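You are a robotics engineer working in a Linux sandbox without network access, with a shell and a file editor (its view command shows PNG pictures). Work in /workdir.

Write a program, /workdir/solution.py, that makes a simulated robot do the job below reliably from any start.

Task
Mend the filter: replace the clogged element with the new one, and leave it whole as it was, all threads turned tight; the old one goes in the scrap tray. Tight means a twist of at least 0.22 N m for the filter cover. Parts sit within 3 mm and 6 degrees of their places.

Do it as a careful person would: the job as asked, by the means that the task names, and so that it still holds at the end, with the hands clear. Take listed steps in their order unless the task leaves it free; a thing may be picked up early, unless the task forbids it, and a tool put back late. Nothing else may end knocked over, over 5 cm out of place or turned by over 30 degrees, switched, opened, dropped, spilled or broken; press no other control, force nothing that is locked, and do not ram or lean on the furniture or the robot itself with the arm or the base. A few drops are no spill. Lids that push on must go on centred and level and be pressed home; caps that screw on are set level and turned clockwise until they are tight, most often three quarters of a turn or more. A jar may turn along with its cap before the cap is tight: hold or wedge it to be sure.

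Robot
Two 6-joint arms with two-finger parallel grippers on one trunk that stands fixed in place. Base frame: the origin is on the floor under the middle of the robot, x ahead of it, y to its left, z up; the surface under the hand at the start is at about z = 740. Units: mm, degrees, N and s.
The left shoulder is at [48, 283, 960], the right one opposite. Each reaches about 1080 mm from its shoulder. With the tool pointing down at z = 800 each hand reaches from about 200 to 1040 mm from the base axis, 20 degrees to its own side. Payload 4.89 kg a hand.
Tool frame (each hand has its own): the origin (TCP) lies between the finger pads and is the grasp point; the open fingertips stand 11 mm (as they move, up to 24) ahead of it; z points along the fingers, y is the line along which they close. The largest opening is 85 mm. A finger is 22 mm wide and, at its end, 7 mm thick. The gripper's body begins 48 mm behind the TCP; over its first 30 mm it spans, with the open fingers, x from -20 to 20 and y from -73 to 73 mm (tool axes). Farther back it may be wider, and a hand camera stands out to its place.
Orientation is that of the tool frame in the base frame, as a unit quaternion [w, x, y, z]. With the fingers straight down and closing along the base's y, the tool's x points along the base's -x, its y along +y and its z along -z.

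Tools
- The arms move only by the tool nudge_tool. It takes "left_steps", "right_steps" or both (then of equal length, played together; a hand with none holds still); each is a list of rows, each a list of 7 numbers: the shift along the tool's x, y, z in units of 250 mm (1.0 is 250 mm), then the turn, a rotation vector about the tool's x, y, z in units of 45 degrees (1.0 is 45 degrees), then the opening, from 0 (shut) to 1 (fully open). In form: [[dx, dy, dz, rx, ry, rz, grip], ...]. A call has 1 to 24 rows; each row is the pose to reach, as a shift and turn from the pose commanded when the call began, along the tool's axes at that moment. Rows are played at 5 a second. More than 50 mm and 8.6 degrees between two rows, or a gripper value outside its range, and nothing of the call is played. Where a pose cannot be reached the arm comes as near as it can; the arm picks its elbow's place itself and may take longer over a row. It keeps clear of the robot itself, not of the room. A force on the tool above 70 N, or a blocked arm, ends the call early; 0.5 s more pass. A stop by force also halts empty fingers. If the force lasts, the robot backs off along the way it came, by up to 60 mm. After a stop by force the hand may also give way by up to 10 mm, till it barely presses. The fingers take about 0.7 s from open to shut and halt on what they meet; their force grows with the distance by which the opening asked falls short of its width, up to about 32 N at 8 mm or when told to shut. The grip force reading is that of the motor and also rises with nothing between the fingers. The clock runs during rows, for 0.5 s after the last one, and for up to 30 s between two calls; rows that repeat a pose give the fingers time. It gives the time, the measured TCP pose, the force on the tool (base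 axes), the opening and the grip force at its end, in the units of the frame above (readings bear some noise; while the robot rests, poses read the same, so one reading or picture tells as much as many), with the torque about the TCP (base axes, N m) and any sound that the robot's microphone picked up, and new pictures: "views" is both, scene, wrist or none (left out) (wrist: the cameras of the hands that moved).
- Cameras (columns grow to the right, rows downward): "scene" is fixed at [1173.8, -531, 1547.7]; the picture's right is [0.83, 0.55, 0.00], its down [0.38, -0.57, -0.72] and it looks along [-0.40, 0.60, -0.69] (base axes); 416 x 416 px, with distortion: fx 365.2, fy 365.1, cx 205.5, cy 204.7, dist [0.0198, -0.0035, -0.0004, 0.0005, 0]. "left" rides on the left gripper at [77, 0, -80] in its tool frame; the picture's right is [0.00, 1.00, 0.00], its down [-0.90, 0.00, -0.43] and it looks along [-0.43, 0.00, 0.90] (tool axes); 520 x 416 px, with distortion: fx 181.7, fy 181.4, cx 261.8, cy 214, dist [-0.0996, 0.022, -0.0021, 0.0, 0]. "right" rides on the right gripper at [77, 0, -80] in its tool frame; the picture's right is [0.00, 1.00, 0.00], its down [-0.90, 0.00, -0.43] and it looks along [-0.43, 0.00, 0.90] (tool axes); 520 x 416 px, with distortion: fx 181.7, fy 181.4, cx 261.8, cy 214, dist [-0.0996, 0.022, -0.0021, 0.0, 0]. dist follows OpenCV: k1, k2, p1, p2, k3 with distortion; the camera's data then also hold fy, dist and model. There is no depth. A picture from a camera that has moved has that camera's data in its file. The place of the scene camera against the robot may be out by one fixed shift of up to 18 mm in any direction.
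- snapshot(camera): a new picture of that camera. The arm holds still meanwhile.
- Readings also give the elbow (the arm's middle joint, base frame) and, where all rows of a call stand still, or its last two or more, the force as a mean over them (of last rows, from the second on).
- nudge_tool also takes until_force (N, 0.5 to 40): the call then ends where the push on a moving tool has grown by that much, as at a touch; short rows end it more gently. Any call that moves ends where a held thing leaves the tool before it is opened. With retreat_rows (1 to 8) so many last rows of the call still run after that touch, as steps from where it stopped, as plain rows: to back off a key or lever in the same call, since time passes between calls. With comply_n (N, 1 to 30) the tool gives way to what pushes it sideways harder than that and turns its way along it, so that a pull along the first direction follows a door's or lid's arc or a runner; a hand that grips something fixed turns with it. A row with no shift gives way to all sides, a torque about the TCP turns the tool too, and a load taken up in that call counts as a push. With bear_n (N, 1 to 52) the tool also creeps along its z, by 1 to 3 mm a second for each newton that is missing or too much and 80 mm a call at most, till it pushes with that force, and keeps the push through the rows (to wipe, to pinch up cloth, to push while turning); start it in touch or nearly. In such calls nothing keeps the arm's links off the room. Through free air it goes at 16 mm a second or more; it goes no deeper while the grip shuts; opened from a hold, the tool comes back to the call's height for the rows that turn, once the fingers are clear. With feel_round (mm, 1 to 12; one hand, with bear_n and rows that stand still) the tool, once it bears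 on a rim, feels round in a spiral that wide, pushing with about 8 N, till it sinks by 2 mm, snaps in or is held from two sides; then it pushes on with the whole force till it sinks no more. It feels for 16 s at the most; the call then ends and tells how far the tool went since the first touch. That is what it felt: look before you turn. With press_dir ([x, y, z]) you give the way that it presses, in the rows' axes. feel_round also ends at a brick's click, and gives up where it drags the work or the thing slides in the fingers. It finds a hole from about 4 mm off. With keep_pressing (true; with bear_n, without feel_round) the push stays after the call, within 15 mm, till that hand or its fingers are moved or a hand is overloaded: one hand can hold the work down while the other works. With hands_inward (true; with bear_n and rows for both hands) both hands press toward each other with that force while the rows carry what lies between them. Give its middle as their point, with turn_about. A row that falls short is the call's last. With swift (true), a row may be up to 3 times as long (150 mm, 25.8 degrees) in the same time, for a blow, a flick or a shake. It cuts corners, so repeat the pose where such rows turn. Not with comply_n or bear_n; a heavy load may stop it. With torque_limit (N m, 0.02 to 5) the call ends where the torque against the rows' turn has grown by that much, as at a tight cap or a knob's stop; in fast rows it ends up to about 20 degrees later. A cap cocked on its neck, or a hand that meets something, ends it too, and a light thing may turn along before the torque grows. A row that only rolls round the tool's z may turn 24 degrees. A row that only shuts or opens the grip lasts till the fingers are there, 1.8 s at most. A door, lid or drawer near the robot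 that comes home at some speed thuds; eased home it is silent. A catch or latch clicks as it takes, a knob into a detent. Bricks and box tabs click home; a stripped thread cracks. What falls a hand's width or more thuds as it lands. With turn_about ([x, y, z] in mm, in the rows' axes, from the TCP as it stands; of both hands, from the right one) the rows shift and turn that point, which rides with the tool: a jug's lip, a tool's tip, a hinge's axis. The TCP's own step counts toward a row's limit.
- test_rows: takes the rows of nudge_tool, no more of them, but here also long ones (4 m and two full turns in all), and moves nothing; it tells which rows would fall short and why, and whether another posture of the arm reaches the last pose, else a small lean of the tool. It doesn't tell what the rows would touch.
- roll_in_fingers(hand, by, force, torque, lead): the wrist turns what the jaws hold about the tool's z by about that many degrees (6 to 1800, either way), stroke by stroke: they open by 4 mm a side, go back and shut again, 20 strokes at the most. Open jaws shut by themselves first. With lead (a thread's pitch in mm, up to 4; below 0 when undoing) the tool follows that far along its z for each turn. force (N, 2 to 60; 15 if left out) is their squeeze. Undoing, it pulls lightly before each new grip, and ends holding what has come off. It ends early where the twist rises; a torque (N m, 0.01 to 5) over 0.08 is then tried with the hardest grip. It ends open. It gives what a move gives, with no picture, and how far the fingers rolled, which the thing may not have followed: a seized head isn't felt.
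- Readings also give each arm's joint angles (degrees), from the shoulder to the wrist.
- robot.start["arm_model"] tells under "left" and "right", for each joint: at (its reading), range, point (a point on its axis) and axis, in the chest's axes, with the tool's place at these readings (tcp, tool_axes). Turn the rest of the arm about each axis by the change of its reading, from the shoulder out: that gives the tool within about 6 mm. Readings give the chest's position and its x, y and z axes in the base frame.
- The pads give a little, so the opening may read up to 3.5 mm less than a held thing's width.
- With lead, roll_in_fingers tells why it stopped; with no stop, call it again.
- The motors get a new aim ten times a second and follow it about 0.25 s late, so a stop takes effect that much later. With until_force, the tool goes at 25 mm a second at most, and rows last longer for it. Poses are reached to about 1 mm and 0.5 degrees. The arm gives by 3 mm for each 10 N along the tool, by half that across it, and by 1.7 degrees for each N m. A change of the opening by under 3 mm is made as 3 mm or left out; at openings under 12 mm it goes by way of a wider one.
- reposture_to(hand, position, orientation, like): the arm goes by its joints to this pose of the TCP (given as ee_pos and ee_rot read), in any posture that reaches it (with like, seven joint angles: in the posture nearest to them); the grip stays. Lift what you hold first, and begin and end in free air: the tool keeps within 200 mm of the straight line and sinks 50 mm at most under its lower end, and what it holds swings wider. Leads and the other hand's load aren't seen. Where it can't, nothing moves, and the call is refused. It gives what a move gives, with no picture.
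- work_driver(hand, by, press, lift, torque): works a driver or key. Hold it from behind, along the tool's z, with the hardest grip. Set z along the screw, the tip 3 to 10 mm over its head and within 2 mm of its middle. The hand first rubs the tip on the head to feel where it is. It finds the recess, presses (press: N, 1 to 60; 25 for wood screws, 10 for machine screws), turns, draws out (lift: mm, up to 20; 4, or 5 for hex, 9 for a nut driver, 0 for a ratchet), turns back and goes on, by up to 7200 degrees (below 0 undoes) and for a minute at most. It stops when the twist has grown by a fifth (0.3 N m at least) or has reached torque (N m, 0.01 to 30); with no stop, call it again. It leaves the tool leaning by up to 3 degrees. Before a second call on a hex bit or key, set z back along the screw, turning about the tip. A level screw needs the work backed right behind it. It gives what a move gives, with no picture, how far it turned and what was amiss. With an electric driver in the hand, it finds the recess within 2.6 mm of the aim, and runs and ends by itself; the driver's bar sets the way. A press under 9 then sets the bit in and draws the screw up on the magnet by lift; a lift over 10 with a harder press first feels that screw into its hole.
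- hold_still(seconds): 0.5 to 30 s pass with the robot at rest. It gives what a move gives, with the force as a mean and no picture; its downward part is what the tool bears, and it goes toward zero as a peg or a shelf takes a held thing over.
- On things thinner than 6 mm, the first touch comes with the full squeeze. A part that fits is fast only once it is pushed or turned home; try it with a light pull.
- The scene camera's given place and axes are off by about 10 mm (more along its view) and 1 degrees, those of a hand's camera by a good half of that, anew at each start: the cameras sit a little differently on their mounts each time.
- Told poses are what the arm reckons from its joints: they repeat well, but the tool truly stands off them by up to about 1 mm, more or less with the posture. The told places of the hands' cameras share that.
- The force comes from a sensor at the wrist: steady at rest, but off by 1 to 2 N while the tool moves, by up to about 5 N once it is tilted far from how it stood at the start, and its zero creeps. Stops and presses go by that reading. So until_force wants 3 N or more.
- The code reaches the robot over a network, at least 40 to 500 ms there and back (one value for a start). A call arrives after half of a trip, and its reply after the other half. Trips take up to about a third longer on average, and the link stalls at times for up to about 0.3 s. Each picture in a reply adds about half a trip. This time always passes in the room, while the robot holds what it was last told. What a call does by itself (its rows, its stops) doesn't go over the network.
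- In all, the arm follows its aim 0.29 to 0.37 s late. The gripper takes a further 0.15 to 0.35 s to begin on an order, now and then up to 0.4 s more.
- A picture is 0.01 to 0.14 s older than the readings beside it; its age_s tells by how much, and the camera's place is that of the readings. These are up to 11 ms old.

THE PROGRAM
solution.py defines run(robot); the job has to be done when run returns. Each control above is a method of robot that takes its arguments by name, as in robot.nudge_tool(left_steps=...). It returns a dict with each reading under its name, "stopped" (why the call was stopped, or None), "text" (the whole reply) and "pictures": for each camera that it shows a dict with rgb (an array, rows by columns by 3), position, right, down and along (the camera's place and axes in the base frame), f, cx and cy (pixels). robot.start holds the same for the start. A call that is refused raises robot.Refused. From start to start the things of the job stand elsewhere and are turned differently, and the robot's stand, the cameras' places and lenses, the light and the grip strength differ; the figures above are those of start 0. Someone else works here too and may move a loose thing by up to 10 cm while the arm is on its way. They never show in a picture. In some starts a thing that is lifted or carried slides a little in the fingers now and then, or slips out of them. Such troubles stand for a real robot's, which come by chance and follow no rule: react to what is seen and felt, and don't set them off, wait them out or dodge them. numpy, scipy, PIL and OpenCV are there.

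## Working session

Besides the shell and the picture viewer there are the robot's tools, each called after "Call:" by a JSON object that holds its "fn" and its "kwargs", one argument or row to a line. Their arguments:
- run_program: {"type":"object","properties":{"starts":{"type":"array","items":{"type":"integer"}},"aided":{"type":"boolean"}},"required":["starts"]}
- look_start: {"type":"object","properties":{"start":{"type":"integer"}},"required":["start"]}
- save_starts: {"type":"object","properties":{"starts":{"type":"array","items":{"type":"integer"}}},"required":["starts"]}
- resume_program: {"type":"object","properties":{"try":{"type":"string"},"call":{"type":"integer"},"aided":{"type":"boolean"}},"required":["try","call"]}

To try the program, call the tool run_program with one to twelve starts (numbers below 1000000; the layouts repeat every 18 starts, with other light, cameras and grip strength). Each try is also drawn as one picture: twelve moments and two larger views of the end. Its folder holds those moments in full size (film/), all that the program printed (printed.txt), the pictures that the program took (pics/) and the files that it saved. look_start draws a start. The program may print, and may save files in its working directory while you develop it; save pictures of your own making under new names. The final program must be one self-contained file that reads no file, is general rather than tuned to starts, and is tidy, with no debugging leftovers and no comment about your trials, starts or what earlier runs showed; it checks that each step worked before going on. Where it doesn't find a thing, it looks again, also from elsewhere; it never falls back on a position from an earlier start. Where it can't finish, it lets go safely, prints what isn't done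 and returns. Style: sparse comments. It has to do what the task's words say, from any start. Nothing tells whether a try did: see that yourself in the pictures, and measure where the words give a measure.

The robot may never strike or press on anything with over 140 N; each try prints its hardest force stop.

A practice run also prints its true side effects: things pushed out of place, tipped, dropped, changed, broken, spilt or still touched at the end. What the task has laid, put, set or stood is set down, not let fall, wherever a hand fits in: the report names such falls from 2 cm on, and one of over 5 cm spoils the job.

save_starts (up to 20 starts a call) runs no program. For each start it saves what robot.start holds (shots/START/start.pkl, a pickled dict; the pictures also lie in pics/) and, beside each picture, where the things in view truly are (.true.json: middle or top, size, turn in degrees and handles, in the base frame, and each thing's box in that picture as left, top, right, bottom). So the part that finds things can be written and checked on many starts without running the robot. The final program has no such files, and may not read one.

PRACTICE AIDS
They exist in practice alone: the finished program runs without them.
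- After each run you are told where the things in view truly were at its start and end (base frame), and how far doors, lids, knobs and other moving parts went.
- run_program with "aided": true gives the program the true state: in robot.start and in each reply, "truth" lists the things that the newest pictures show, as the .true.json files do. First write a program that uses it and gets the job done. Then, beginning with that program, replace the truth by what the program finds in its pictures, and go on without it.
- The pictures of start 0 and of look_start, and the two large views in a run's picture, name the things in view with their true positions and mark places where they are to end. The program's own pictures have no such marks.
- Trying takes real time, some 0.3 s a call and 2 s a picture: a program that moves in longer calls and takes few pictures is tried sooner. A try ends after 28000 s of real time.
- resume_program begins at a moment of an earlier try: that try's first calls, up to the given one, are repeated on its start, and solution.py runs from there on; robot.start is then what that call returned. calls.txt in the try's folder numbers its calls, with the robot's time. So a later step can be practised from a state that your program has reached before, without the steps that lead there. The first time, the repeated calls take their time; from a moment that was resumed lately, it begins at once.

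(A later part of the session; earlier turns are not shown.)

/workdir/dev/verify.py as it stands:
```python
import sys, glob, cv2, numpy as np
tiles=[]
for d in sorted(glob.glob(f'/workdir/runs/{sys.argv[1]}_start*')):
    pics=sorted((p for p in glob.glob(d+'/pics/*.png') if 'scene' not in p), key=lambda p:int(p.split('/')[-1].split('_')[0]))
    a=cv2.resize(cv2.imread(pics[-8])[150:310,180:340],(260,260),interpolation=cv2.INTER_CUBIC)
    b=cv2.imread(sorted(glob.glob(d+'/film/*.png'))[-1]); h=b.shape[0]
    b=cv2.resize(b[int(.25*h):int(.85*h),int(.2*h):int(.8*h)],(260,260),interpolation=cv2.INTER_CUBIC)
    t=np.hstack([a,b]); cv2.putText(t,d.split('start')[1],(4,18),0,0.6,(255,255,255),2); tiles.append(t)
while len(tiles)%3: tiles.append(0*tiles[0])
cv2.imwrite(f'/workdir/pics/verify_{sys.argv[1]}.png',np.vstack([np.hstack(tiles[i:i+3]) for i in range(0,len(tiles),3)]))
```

View /workdir/pics/verify_048.png

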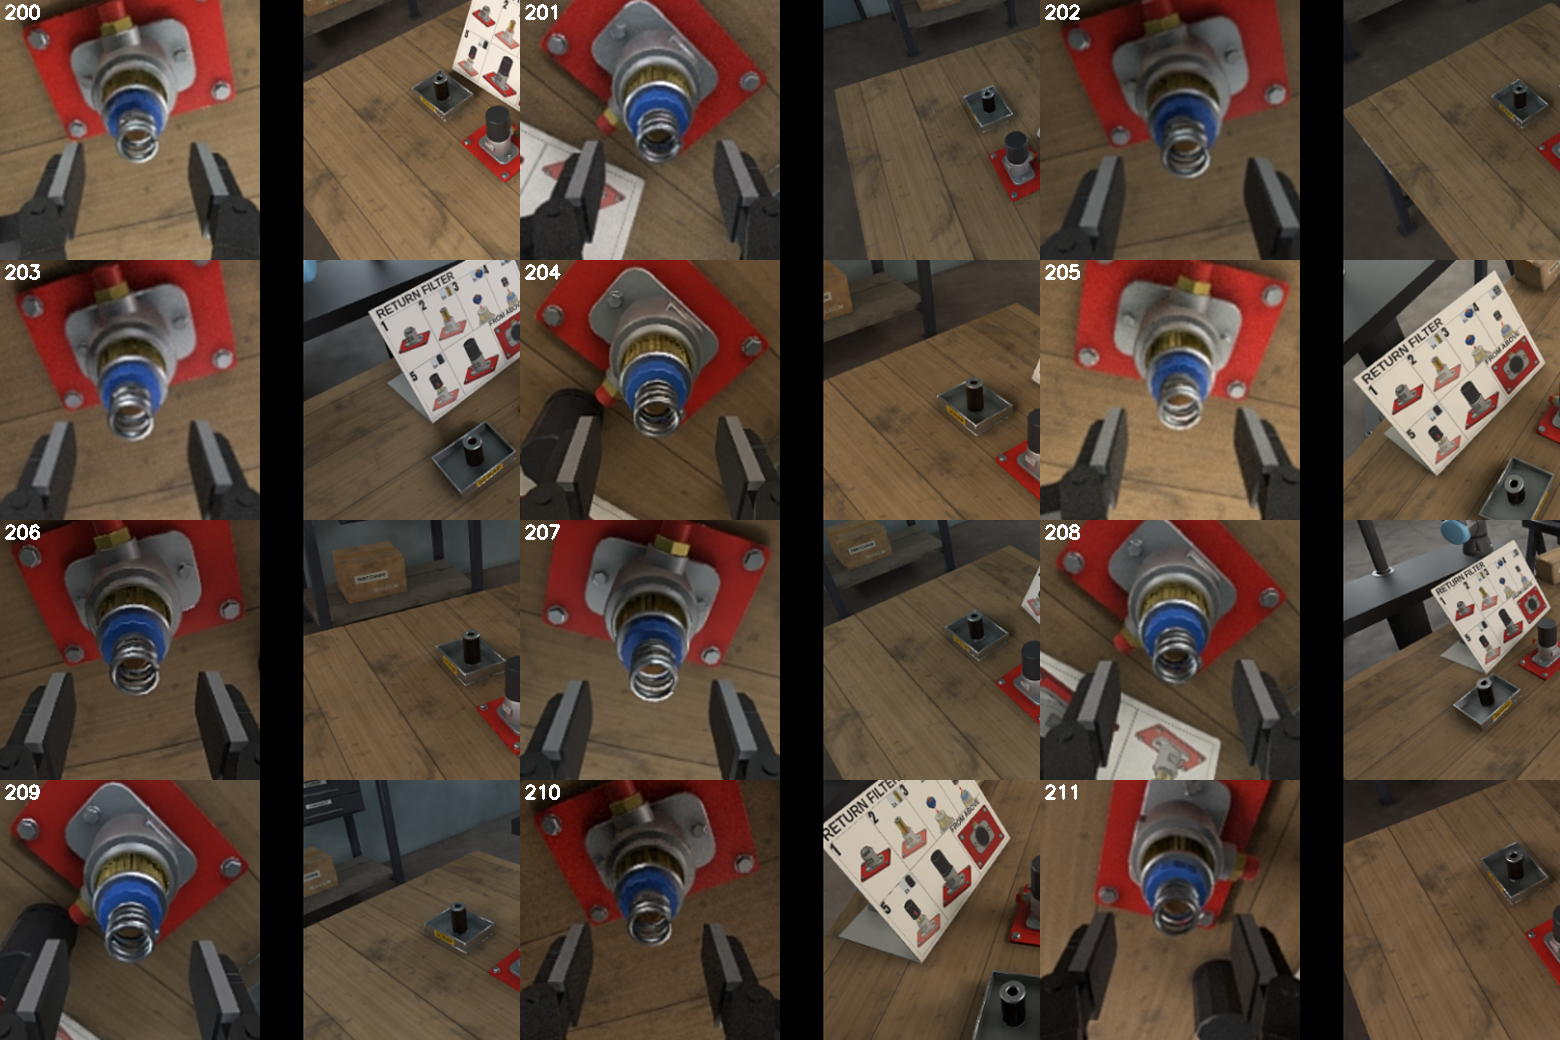

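Call:
{"fn": "run_program", "kwargs": {
  "starts": [212,213,214,215,216,217,1001,2345,31337,47110,560123,987654]
}}

```text
start 212: the program ran to its end; ended at 788 s after 383 calls; force stops 0; side effects: none; picture: runs/049_start212/film.png
truly, at the start (base frame, mm): new element middle [934.0, 174.0, 780.0], turned 160.0 degrees; filter cover middle [870.0, 60.0, 848.0], turned 90.0 degrees; scrap tray top [860.0, -190.0, 744.0], turned 92.0 degrees; wipes carton middle [530.0, 530.0, 795.0], turned 84.0 degrees; leaflet middle [612.0, 113.0, 873.0], turned 74.0 degrees; scrap tray middle [860.0, -190.0, 756.0], turned 92.0 degrees
truly, at the end (base frame, mm): filter cover middle [870.0, 60.0, 848.0], turned 8.0 degrees; clogged element middle [856.0, -190.0, 784.0], turned 90.0 degrees; scrap tray top [860.0, -190.0, 744.0], turned 92.0 degrees; wipes carton middle [530.0, 530.0, 795.0], turned 84.0 degrees
Done. The cover is tight at 0.35 N m.

start 213: the program ran to its end; ended at 894 s after 426 calls; force stops 0; side effects: none; picture: runs/049_start213/film.png
truly, at the start (base frame, mm): new element middle [906.0, -53.0, 780.0], turned 119.0 degrees; filter cover middle [770.0, -40.0, 848.0], turned 90.0 degrees; scrap tray top [760.0, -290.0, 744.0], turned 92.0 degrees; leaflet middle [502.0, -90.0, 873.0], turned 103.0 degrees; wipes carton middle [430.0, 430.0, 795.0], turned 84.0 degrees; scrap tray middle [760.0, -290.0, 756.0], turned 92.0 degrees
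truly, at the end (base frame, mm): new element middle [769.0, -40.0, 806.0], turned 122.0 degrees; filter cover middle [770.0, -40.0, 848.0], turned 93.0 degrees; clogged element middle [760.0, -289.0, 784.0], turned 88.0 degrees; scrap tray top [760.0, -290.0, 744.0], turned 92.0 degrees
Recovering: the new element slipped out of the fingers.
Done. The cover is tight at 0.33 N m.

start 214: the program ran to its end; ended at 720 s after 374 calls; force stops 0; side effects: none; picture: runs/049_start214/film.png
truly, at the start (base frame, mm): new element middle [918.0, 178.0, 780.0], turned -8.0 degrees; filter cover middle [820.0, 10.0, 848.0], turned 90.0 degrees; scrap tray top [810.0, -240.0, 744.0], turned 92.0 degrees; leaflet middle [528.0, -80.0, 873.0], turned 91.0 degrees; wipes carton middle [480.0, 480.0, 795.0], turned 84.0 degrees; scrap tray middle [810.0, -240.0, 756.0], turned 92.0 degrees
truly, at the end (base frame, mm): filter cover middle [820.0, 10.0, 848.0], turned 103.0 degrees; clogged element middle [809.0, -240.0, 784.0], turned 90.0 degrees; scrap tray top [810.0, -240.0, 744.0], turned 92.0 degrees; wipes carton middle [480.0, 480.0, 795.0], turned 84.0 degrees
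Done. The cover is tight at 0.36 N m.

start 215: the program ran to its end; ended at 723 s after 374 calls; force stops 0; side effects: none; picture: runs/049_start215/film.png
truly, at the start (base frame, mm): new element middle [812.0, 352.0, 780.0], turned -100.0 degrees; filter cover middle [870.0, 110.0, 848.0], turned 90.0 degrees; scrap tray top [860.0, -140.0, 744.0], turned 92.0 degrees; leaflet middle [641.0, 170.0, 873.0], turned 89.0 degrees; scrap tray middle [860.0, -140.0, 756.0], turned 92.0 degrees; wipes carton middle [530.0, 580.0, 795.0], turned 84.0 degrees
truly, at the end (base frame, mm): filter cover middle [870.0, 110.0, 848.0], turned 98.0 degrees; clogged element middle [856.0, -140.0, 784.0], turned 90.0 degrees; scrap tray top [860.0, -140.0, 744.0], turned 92.0 degrees; wipes carton middle [530.0, 580.0, 795.0], turned 84.0 degrees
Done. The cover is tight at 0.32 N m.

start 216: the program ran to its end; ended at 761 s after 375 calls; force stops 0; side effects: none; picture: runs/049_start216/film.png
truly, at the start (base frame, mm): new element middle [900.0, 211.0, 780.0], turned 64.0 degrees; filter cover middle [870.0, 60.0, 848.0], turned 90.0 degrees; scrap tray top [860.0, -190.0, 744.0], turned 92.0 degrees; leaflet middle [639.0, 26.0, 873.0], turned 87.0 degrees
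truly, at the end (base frame, mm): filter cover middle [870.0, 60.0, 848.0], turned 93.0 degrees; clogged element middle [855.0, -190.0, 784.0], turned 74.0 degrees; scrap tray top [860.0, -190.0, 744.0], turned 92.0 degrees; wipes carton middle [530.0, 530.0, 795.0], turned 84.0 degrees
Done. The cover is tight at 0.35 N m.

start 217: the program ran to its end; ended at 675 s after 361 calls; force stops 0; side effects: none; picture: runs/049_start217/film.png
truly, at the start (base frame, mm): new element middle [697.0, 156.0, 780.0], turned 52.0 degrees; filter cover middle [770.0, 10.0, 848.0], turned 90.0 degrees; scrap tray top [760.0, -240.0, 744.0], turned 92.0 degrees; leaflet middle [496.0, -91.0, 873.0], turned 98.0 degrees; scrap tray middle [760.0, -240.0, 756.0], turned 92.0 degrees
truly, at the end (base frame, mm): filter cover middle [770.0, 10.0, 848.0], turned 105.0 degrees; clogged element middle [760.0, -240.0, 784.0], turned 93.0 degrees; scrap tray top [760.0, -240.0, 744.0], turned 92.0 degrees
Done. The cover is tight at 0.32 N m.

start 1001: the program ran to its end; ended at 737 s after 375 calls; force stops 0; side effects: none; picture: runs/049_start1001/film.png
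truly, at the start (base frame, mm): new element middle [833.0, 176.0, 780.0], turned 69.0 degrees; filter cover middle [820.0, 60.0, 848.0], turned 90.0 degrees; scrap tray top [810.0, -190.0, 744.0], turned 92.0 degrees; scrap tray middle [810.0, -190.0, 756.0], turned 92.0 degrees; leaflet middle [538.0, 114.0, 873.0], turned 84.0 degrees; wipes carton middle [480.0, 530.0, 795.0], turned 84.0 degrees
truly, at the end (base frame, mm): filter cover middle [820.0, 60.0, 848.0], turned 99.0 degrees; clogged element middle [806.0, -186.0, 784.0], turned 89.0 degrees; scrap tray top [810.0, -190.0, 744.0], turned 92.0 degrees; wipes carton middle [480.0, 530.0, 795.0], turned 84.0 degrees
Done. The cover is tight at 0.32 N m.

start 2345: the program ran to its end; ended at 707 s after 378 calls; force stops 0; side effects: none; picture: runs/049_start2345/film.png
truly, at the start (base frame, mm): new element middle [720.0, 142.0, 780.0], turned -91.0 degrees; filter cover middle [820.0, 60.0, 848.0], turned 90.0 degrees; scrap tray top [810.0, -190.0, 744.0], turned 92.0 degrees; leaflet middle [539.0, -16.0, 873.0], turned 98.0 degrees; wipes carton middle [480.0, 530.0, 795.0], turned 84.0 degrees; scrap tray middle [810.0, -190.0, 756.0], turned 92.0 degrees
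truly, at the end (base frame, mm): filter cover middle [820.0, 60.0, 848.0], turned 9.0 degrees; clogged element middle [809.0, -190.0, 784.0], turned 90.0 degrees; scrap tray top [810.0, -190.0, 744.0], turned 92.0 degrees; wipes carton middle [480.0, 530.0, 795.0], turned 84.0 degrees
Done. The cover is tight at 0.33 N m.

start 31337: the program ran to its end; ended at 782 s after 382 calls; force stops 0; side effects: none; picture: runs/049_start31337/film.png
truly, at the start (base frame, mm): new element middle [812.0, 352.0, 780.0], turned -100.0 degrees; filter cover middle [870.0, 110.0, 848.0], turned 90.0 degrees; scrap tray top [860.0, -140.0, 744.0], turned 92.0 degrees; leaflet middle [641.0, 171.0, 873.0], turned 90.0 degrees; wipes carton middle [530.0, 580.0, 795.0], turned 84.0 degrees
truly, at the end (base frame, mm): filter cover middle [870.0, 110.0, 848.0], turned 99.0 degrees; clogged element middle [856.0, -140.0, 784.0], turned 91.0 degrees; scrap tray top [860.0, -140.0, 744.0], turned 92.0 degrees; wipes carton middle [530.0, 580.0, 795.0], turned 84.0 degrees
Done. The cover is tight at 0.37 N m.

start 47110: the program ran to its end; ended at 765 s after 396 calls; force stops 0; side effects: none; picture: runs/049_start47110/film.png
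truly, at the start (base frame, mm): new element middle [933.0, 159.0, 780.0], turned 162.0 degrees; filter cover middle [770.0, 60.0, 848.0], turned 90.0 degrees; scrap tray top [760.0, -190.0, 744.0], turned 92.0 degrees; leaflet middle [532.0, 41.0, 873.0], turned 85.0 degrees; scrap tray middle [760.0, -190.0, 756.0], turned 92.0 degrees; wipes carton middle [430.0, 530.0, 795.0], turned 84.0 degrees
truly, at the end (base frame, mm): filter cover middle [770.0, 60.0, 848.0], turned 13.0 degrees; clogged element middle [757.0, -190.0, 784.0], turned 88.0 degrees; scrap tray top [760.0, -190.0, 744.0], turned 92.0 degrees; wipes carton middle [430.0, 530.0, 795.0], turned 84.0 degrees
Done. The cover is tight at 0.33 N m.

start 560123: the program ran to its end; ended at 998 s after 499 calls; force stops 0; side effects: none; picture: runs/049_start560123/film.png
truly, at the start (base frame, mm): new element middle [812.0, 352.0, 780.0], turned -100.0 degrees; filter cover middle [870.0, 110.0, 848.0], turned 90.0 degrees; scrap tray top [860.0, -140.0, 744.0], turned 92.0 degrees; leaflet middle [641.0, 170.0, 873.0], turned 89.0 degrees; wipes carton middle [530.0, 580.0, 795.0], turned 84.0 degrees; scrap tray middle [860.0, -140.0, 756.0], turned 92.0 degrees
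truly, at the end (base frame, mm): filter cover middle [870.0, 110.0, 848.0], turned 102.0 degrees; clogged element middle [856.0, -140.0, 784.0], turned 100.0 degrees; scrap tray top [860.0, -140.0, 744.0], turned 92.0 degrees; wipes carton middle [530.0, 580.0, 795.0], turned 84.0 degrees
Recovering: the old element slipped out of the fingers.
Recovering: the old element slipped out of the fingers.
Recovering: the new element slipped out of the fingers.
Done. The cover is tight at 0.33 N m.

start 987654: the program ran to its end; ended at 889 s after 441 calls; force stops 0; side effects: none; picture: runs/049_start987654/film.png
truly, at the start (base frame, mm): new element middle [736.0, 169.0, 780.0], turned -80.0 degrees; filter cover middle [770.0, 10.0, 848.0], turned 90.0 degrees; scrap tray top [760.0, -240.0, 744.0], turned 92.0 degrees; leaflet middle [504.0, 68.0, 873.0], turned 80.0 degrees; scrap tray middle [760.0, -240.0, 756.0], turned 92.0 degrees; wipes carton middle [430.0, 480.0, 795.0], turned 84.0 degrees
truly, at the end (base frame, mm): filter cover middle [770.0, 10.0, 848.0], turned 15.0 degrees; clogged element middle [759.0, -239.0, 784.0], turned 87.0 degrees; scrap tray top [760.0, -240.0, 744.0], turned 92.0 degrees
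Recovering: the cover slipped out of the fingers.
Done. The cover is tight at 0.31 N m.
```

```bash
cd /workdir; sed -i 's/b\[int(.25\*h):int(.85\*h),int(.2\*h):int(.8\*h)\]/b[int(.2*h):int(.9*h),b.shape[1]\/\/2-int(.35*h):b.shape[1]\/\/2+int(.35*h)]/' dev/verify.py; python dev/verify.py 049; cmp solution.py runs/049_start212/solution.py && cmp solution.py runs/048_start200/solution.py && echo same; grep -c Recovering runs/04[89]_*/printed.txt | grep -v ':0'; grep -n '#' solution.py | grep -v -- '-----' | cut -c1-170; python -m pyflakes solution.py
```

```text
same
runs/048_start207/printed.txt:2
runs/048_start210/printed.txt:1
runs/049_start213/printed.txt:1
runs/049_start560123/printed.txt:3
runs/049_start987654/printed.txt:1
10:LOW = TABLE + 165.0    # nothing on the table but the leaflet stands higher
11:SAG = 25.0             # room kept under a carried part, in case it slides in the fingers
187:        self.width, self.loose = width, min(85.0, width + 18.0)    # the jaws' opening on it, and when they let it go
188:        self.grip, self.depth = grip, depth    # the point of its axis that is held, and how far the fingertips pass it
189:        self.seat = seat      # heights over the table in the whole filter: of its middle,
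190:        self.floor = floor    # of what the fingers must keep over,
191:        self.mouth = mouth    # and of what its foot must clear on the way in and out
192:        self.catches = catches    # how far over its place it stops on an edge if it comes in off centre
193:        self.rests = rests        # tilts at which it lies still
216:THREAD, PITCH = 6.0, 2.0    # the cover's seat is where its thread begins
220:    laden=Thing(PARTS['valve'].solids + [Can(10.5, 5, 27, 'wire')]),    # the valve with the spring on it
396:    # Until the carton has been seen, it may stand anywhere behind the leaflet's foot.
453:            # Near a tight end the margin only has to grow from what it is there.
469:        self.load = []              # names of what it holds, with their poses in the hand
470:        self.mount = np.zeros(6)    # its camera's shift and turn from where it is told to be
471:        self.middles = []           # where held parts were seen along the line of the jaws
472:        self.bad_picks = []         # poses that it did not get down to
772:# How each material looks beside the table's wood: redness, blueness and log brightness, then their spreads.
910:        # The cover's flanks are like its top where the light falls on them.
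912:        # Nothing counts in favour off the table, nor in front of the leaflet with its pictures of the parts.
915:        # Bare steel may mirror anything, so little counts against it, and nothing in front of the tray.
942:    # An edge is of use where the model has different looks on its two sides, and the fingers are on neither.
1245:HIGH = 1110.0    # the hands keep this high until they know what stands on the table
1257:        self.unsure = set()    # parts seen from afar only
1453:        self.flats = None        # a heading across two of the cover's flats
1456:        self.laid = set()        # parts set where they have to end,
1457:        self.unchecked = set()   # and those of them that want a look
1460:    # ---- carrying
1620:    # ---- putting back
1686:    # ---- the thread
1760:    # ---- mishaps
1819:    # ---- the order of work
1873:                # The filter can still be made whole when only the old element has got away.
python3.13: No module named pyflakes
```

View /workdir/pics/verify_049.png

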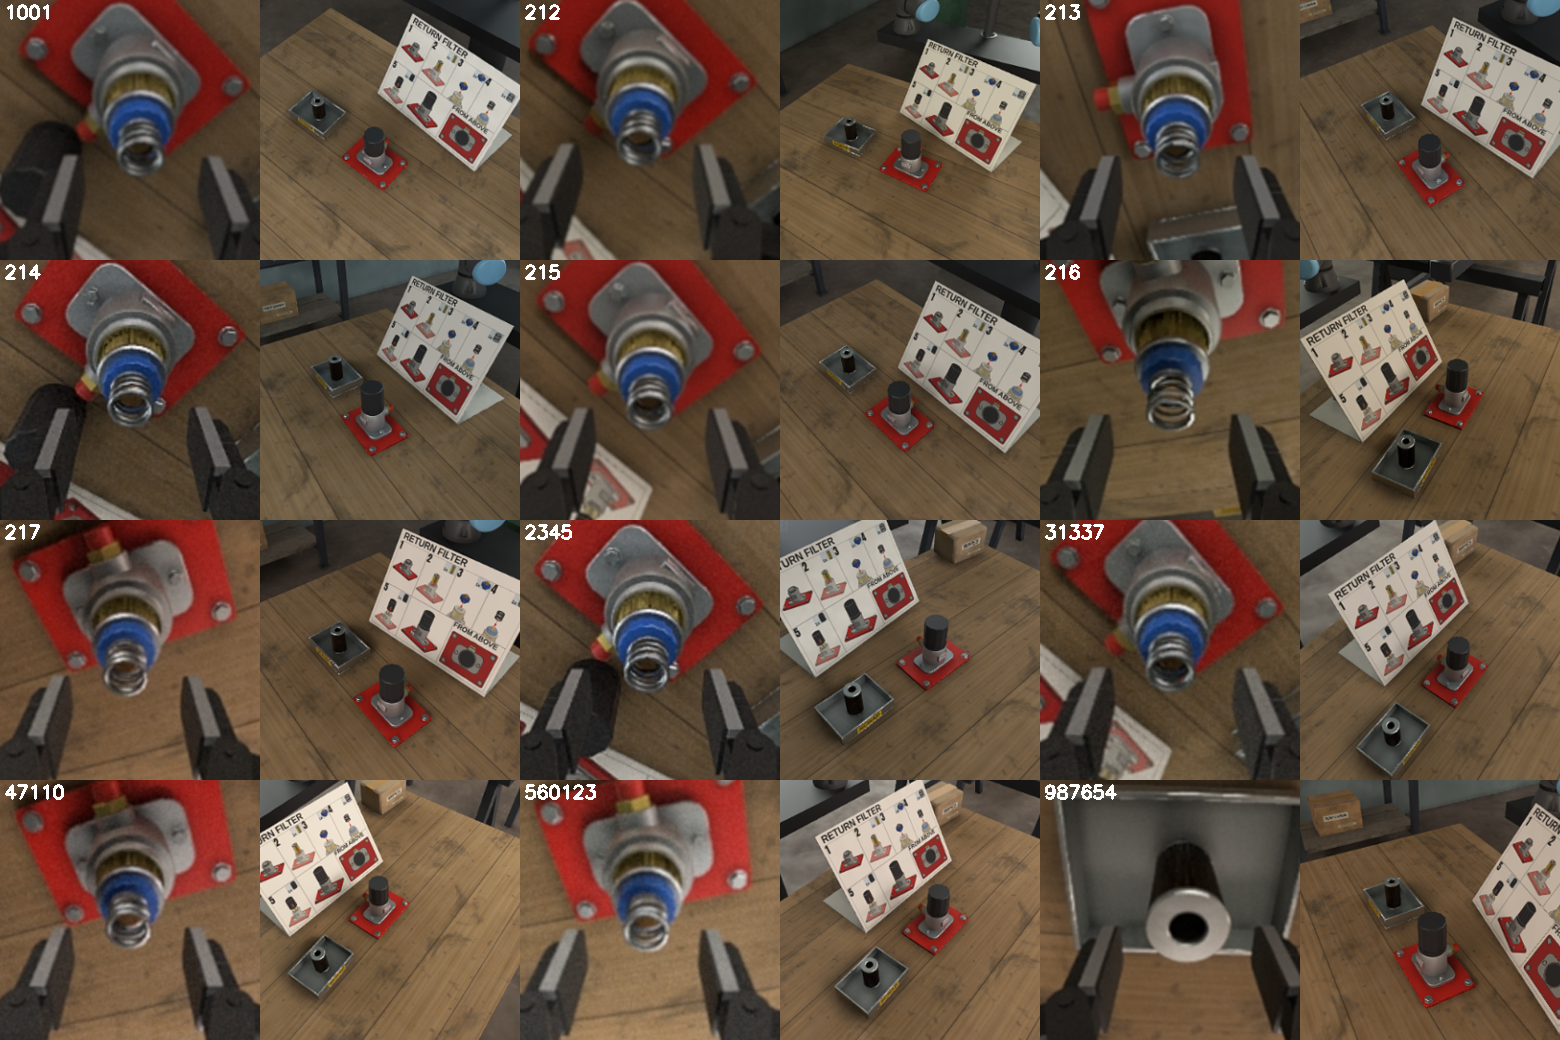

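```bash
cd /workdir; python - <<'EOF'
import glob, cv2, numpy as np
pics=sorted((p for p in glob.glob('runs/049_start987654/pics/*.png') if 'scene' not in p), key=lambda p:int(p.split('/')[-1].split('_')[0]))[-20:]
T=[]
for p in pics:
    t=cv2.resize(cv2.imread(p)[90:350,130:390],(300,300)); cv2.putText(t,p.split('/')[-1][:-4],(4,18),0,0.6,(255,255,255),2); T.append(t)
cv2.imwrite('pics/verify_987654.png',np.vstack([np.hstack(T[i:i+5]) for i in range(0,20,5)]))
EOF
```

```text
(no output)
```

View /workdir/pics/verify_987654.png

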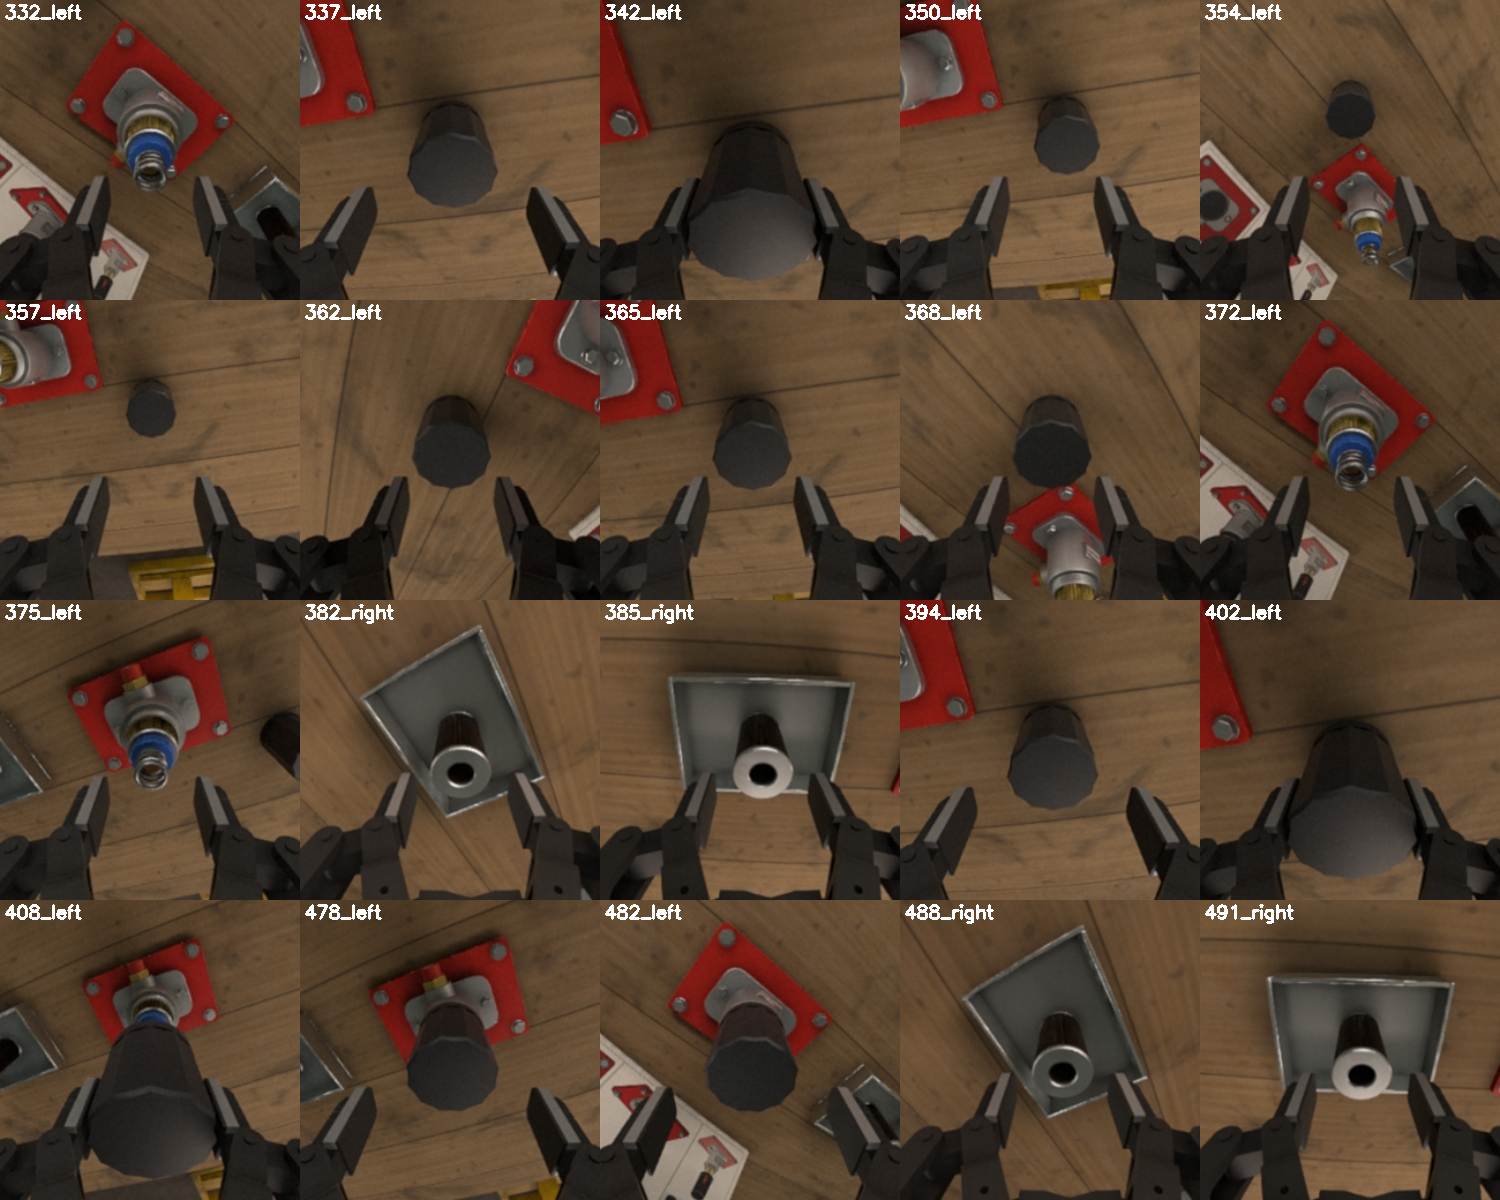

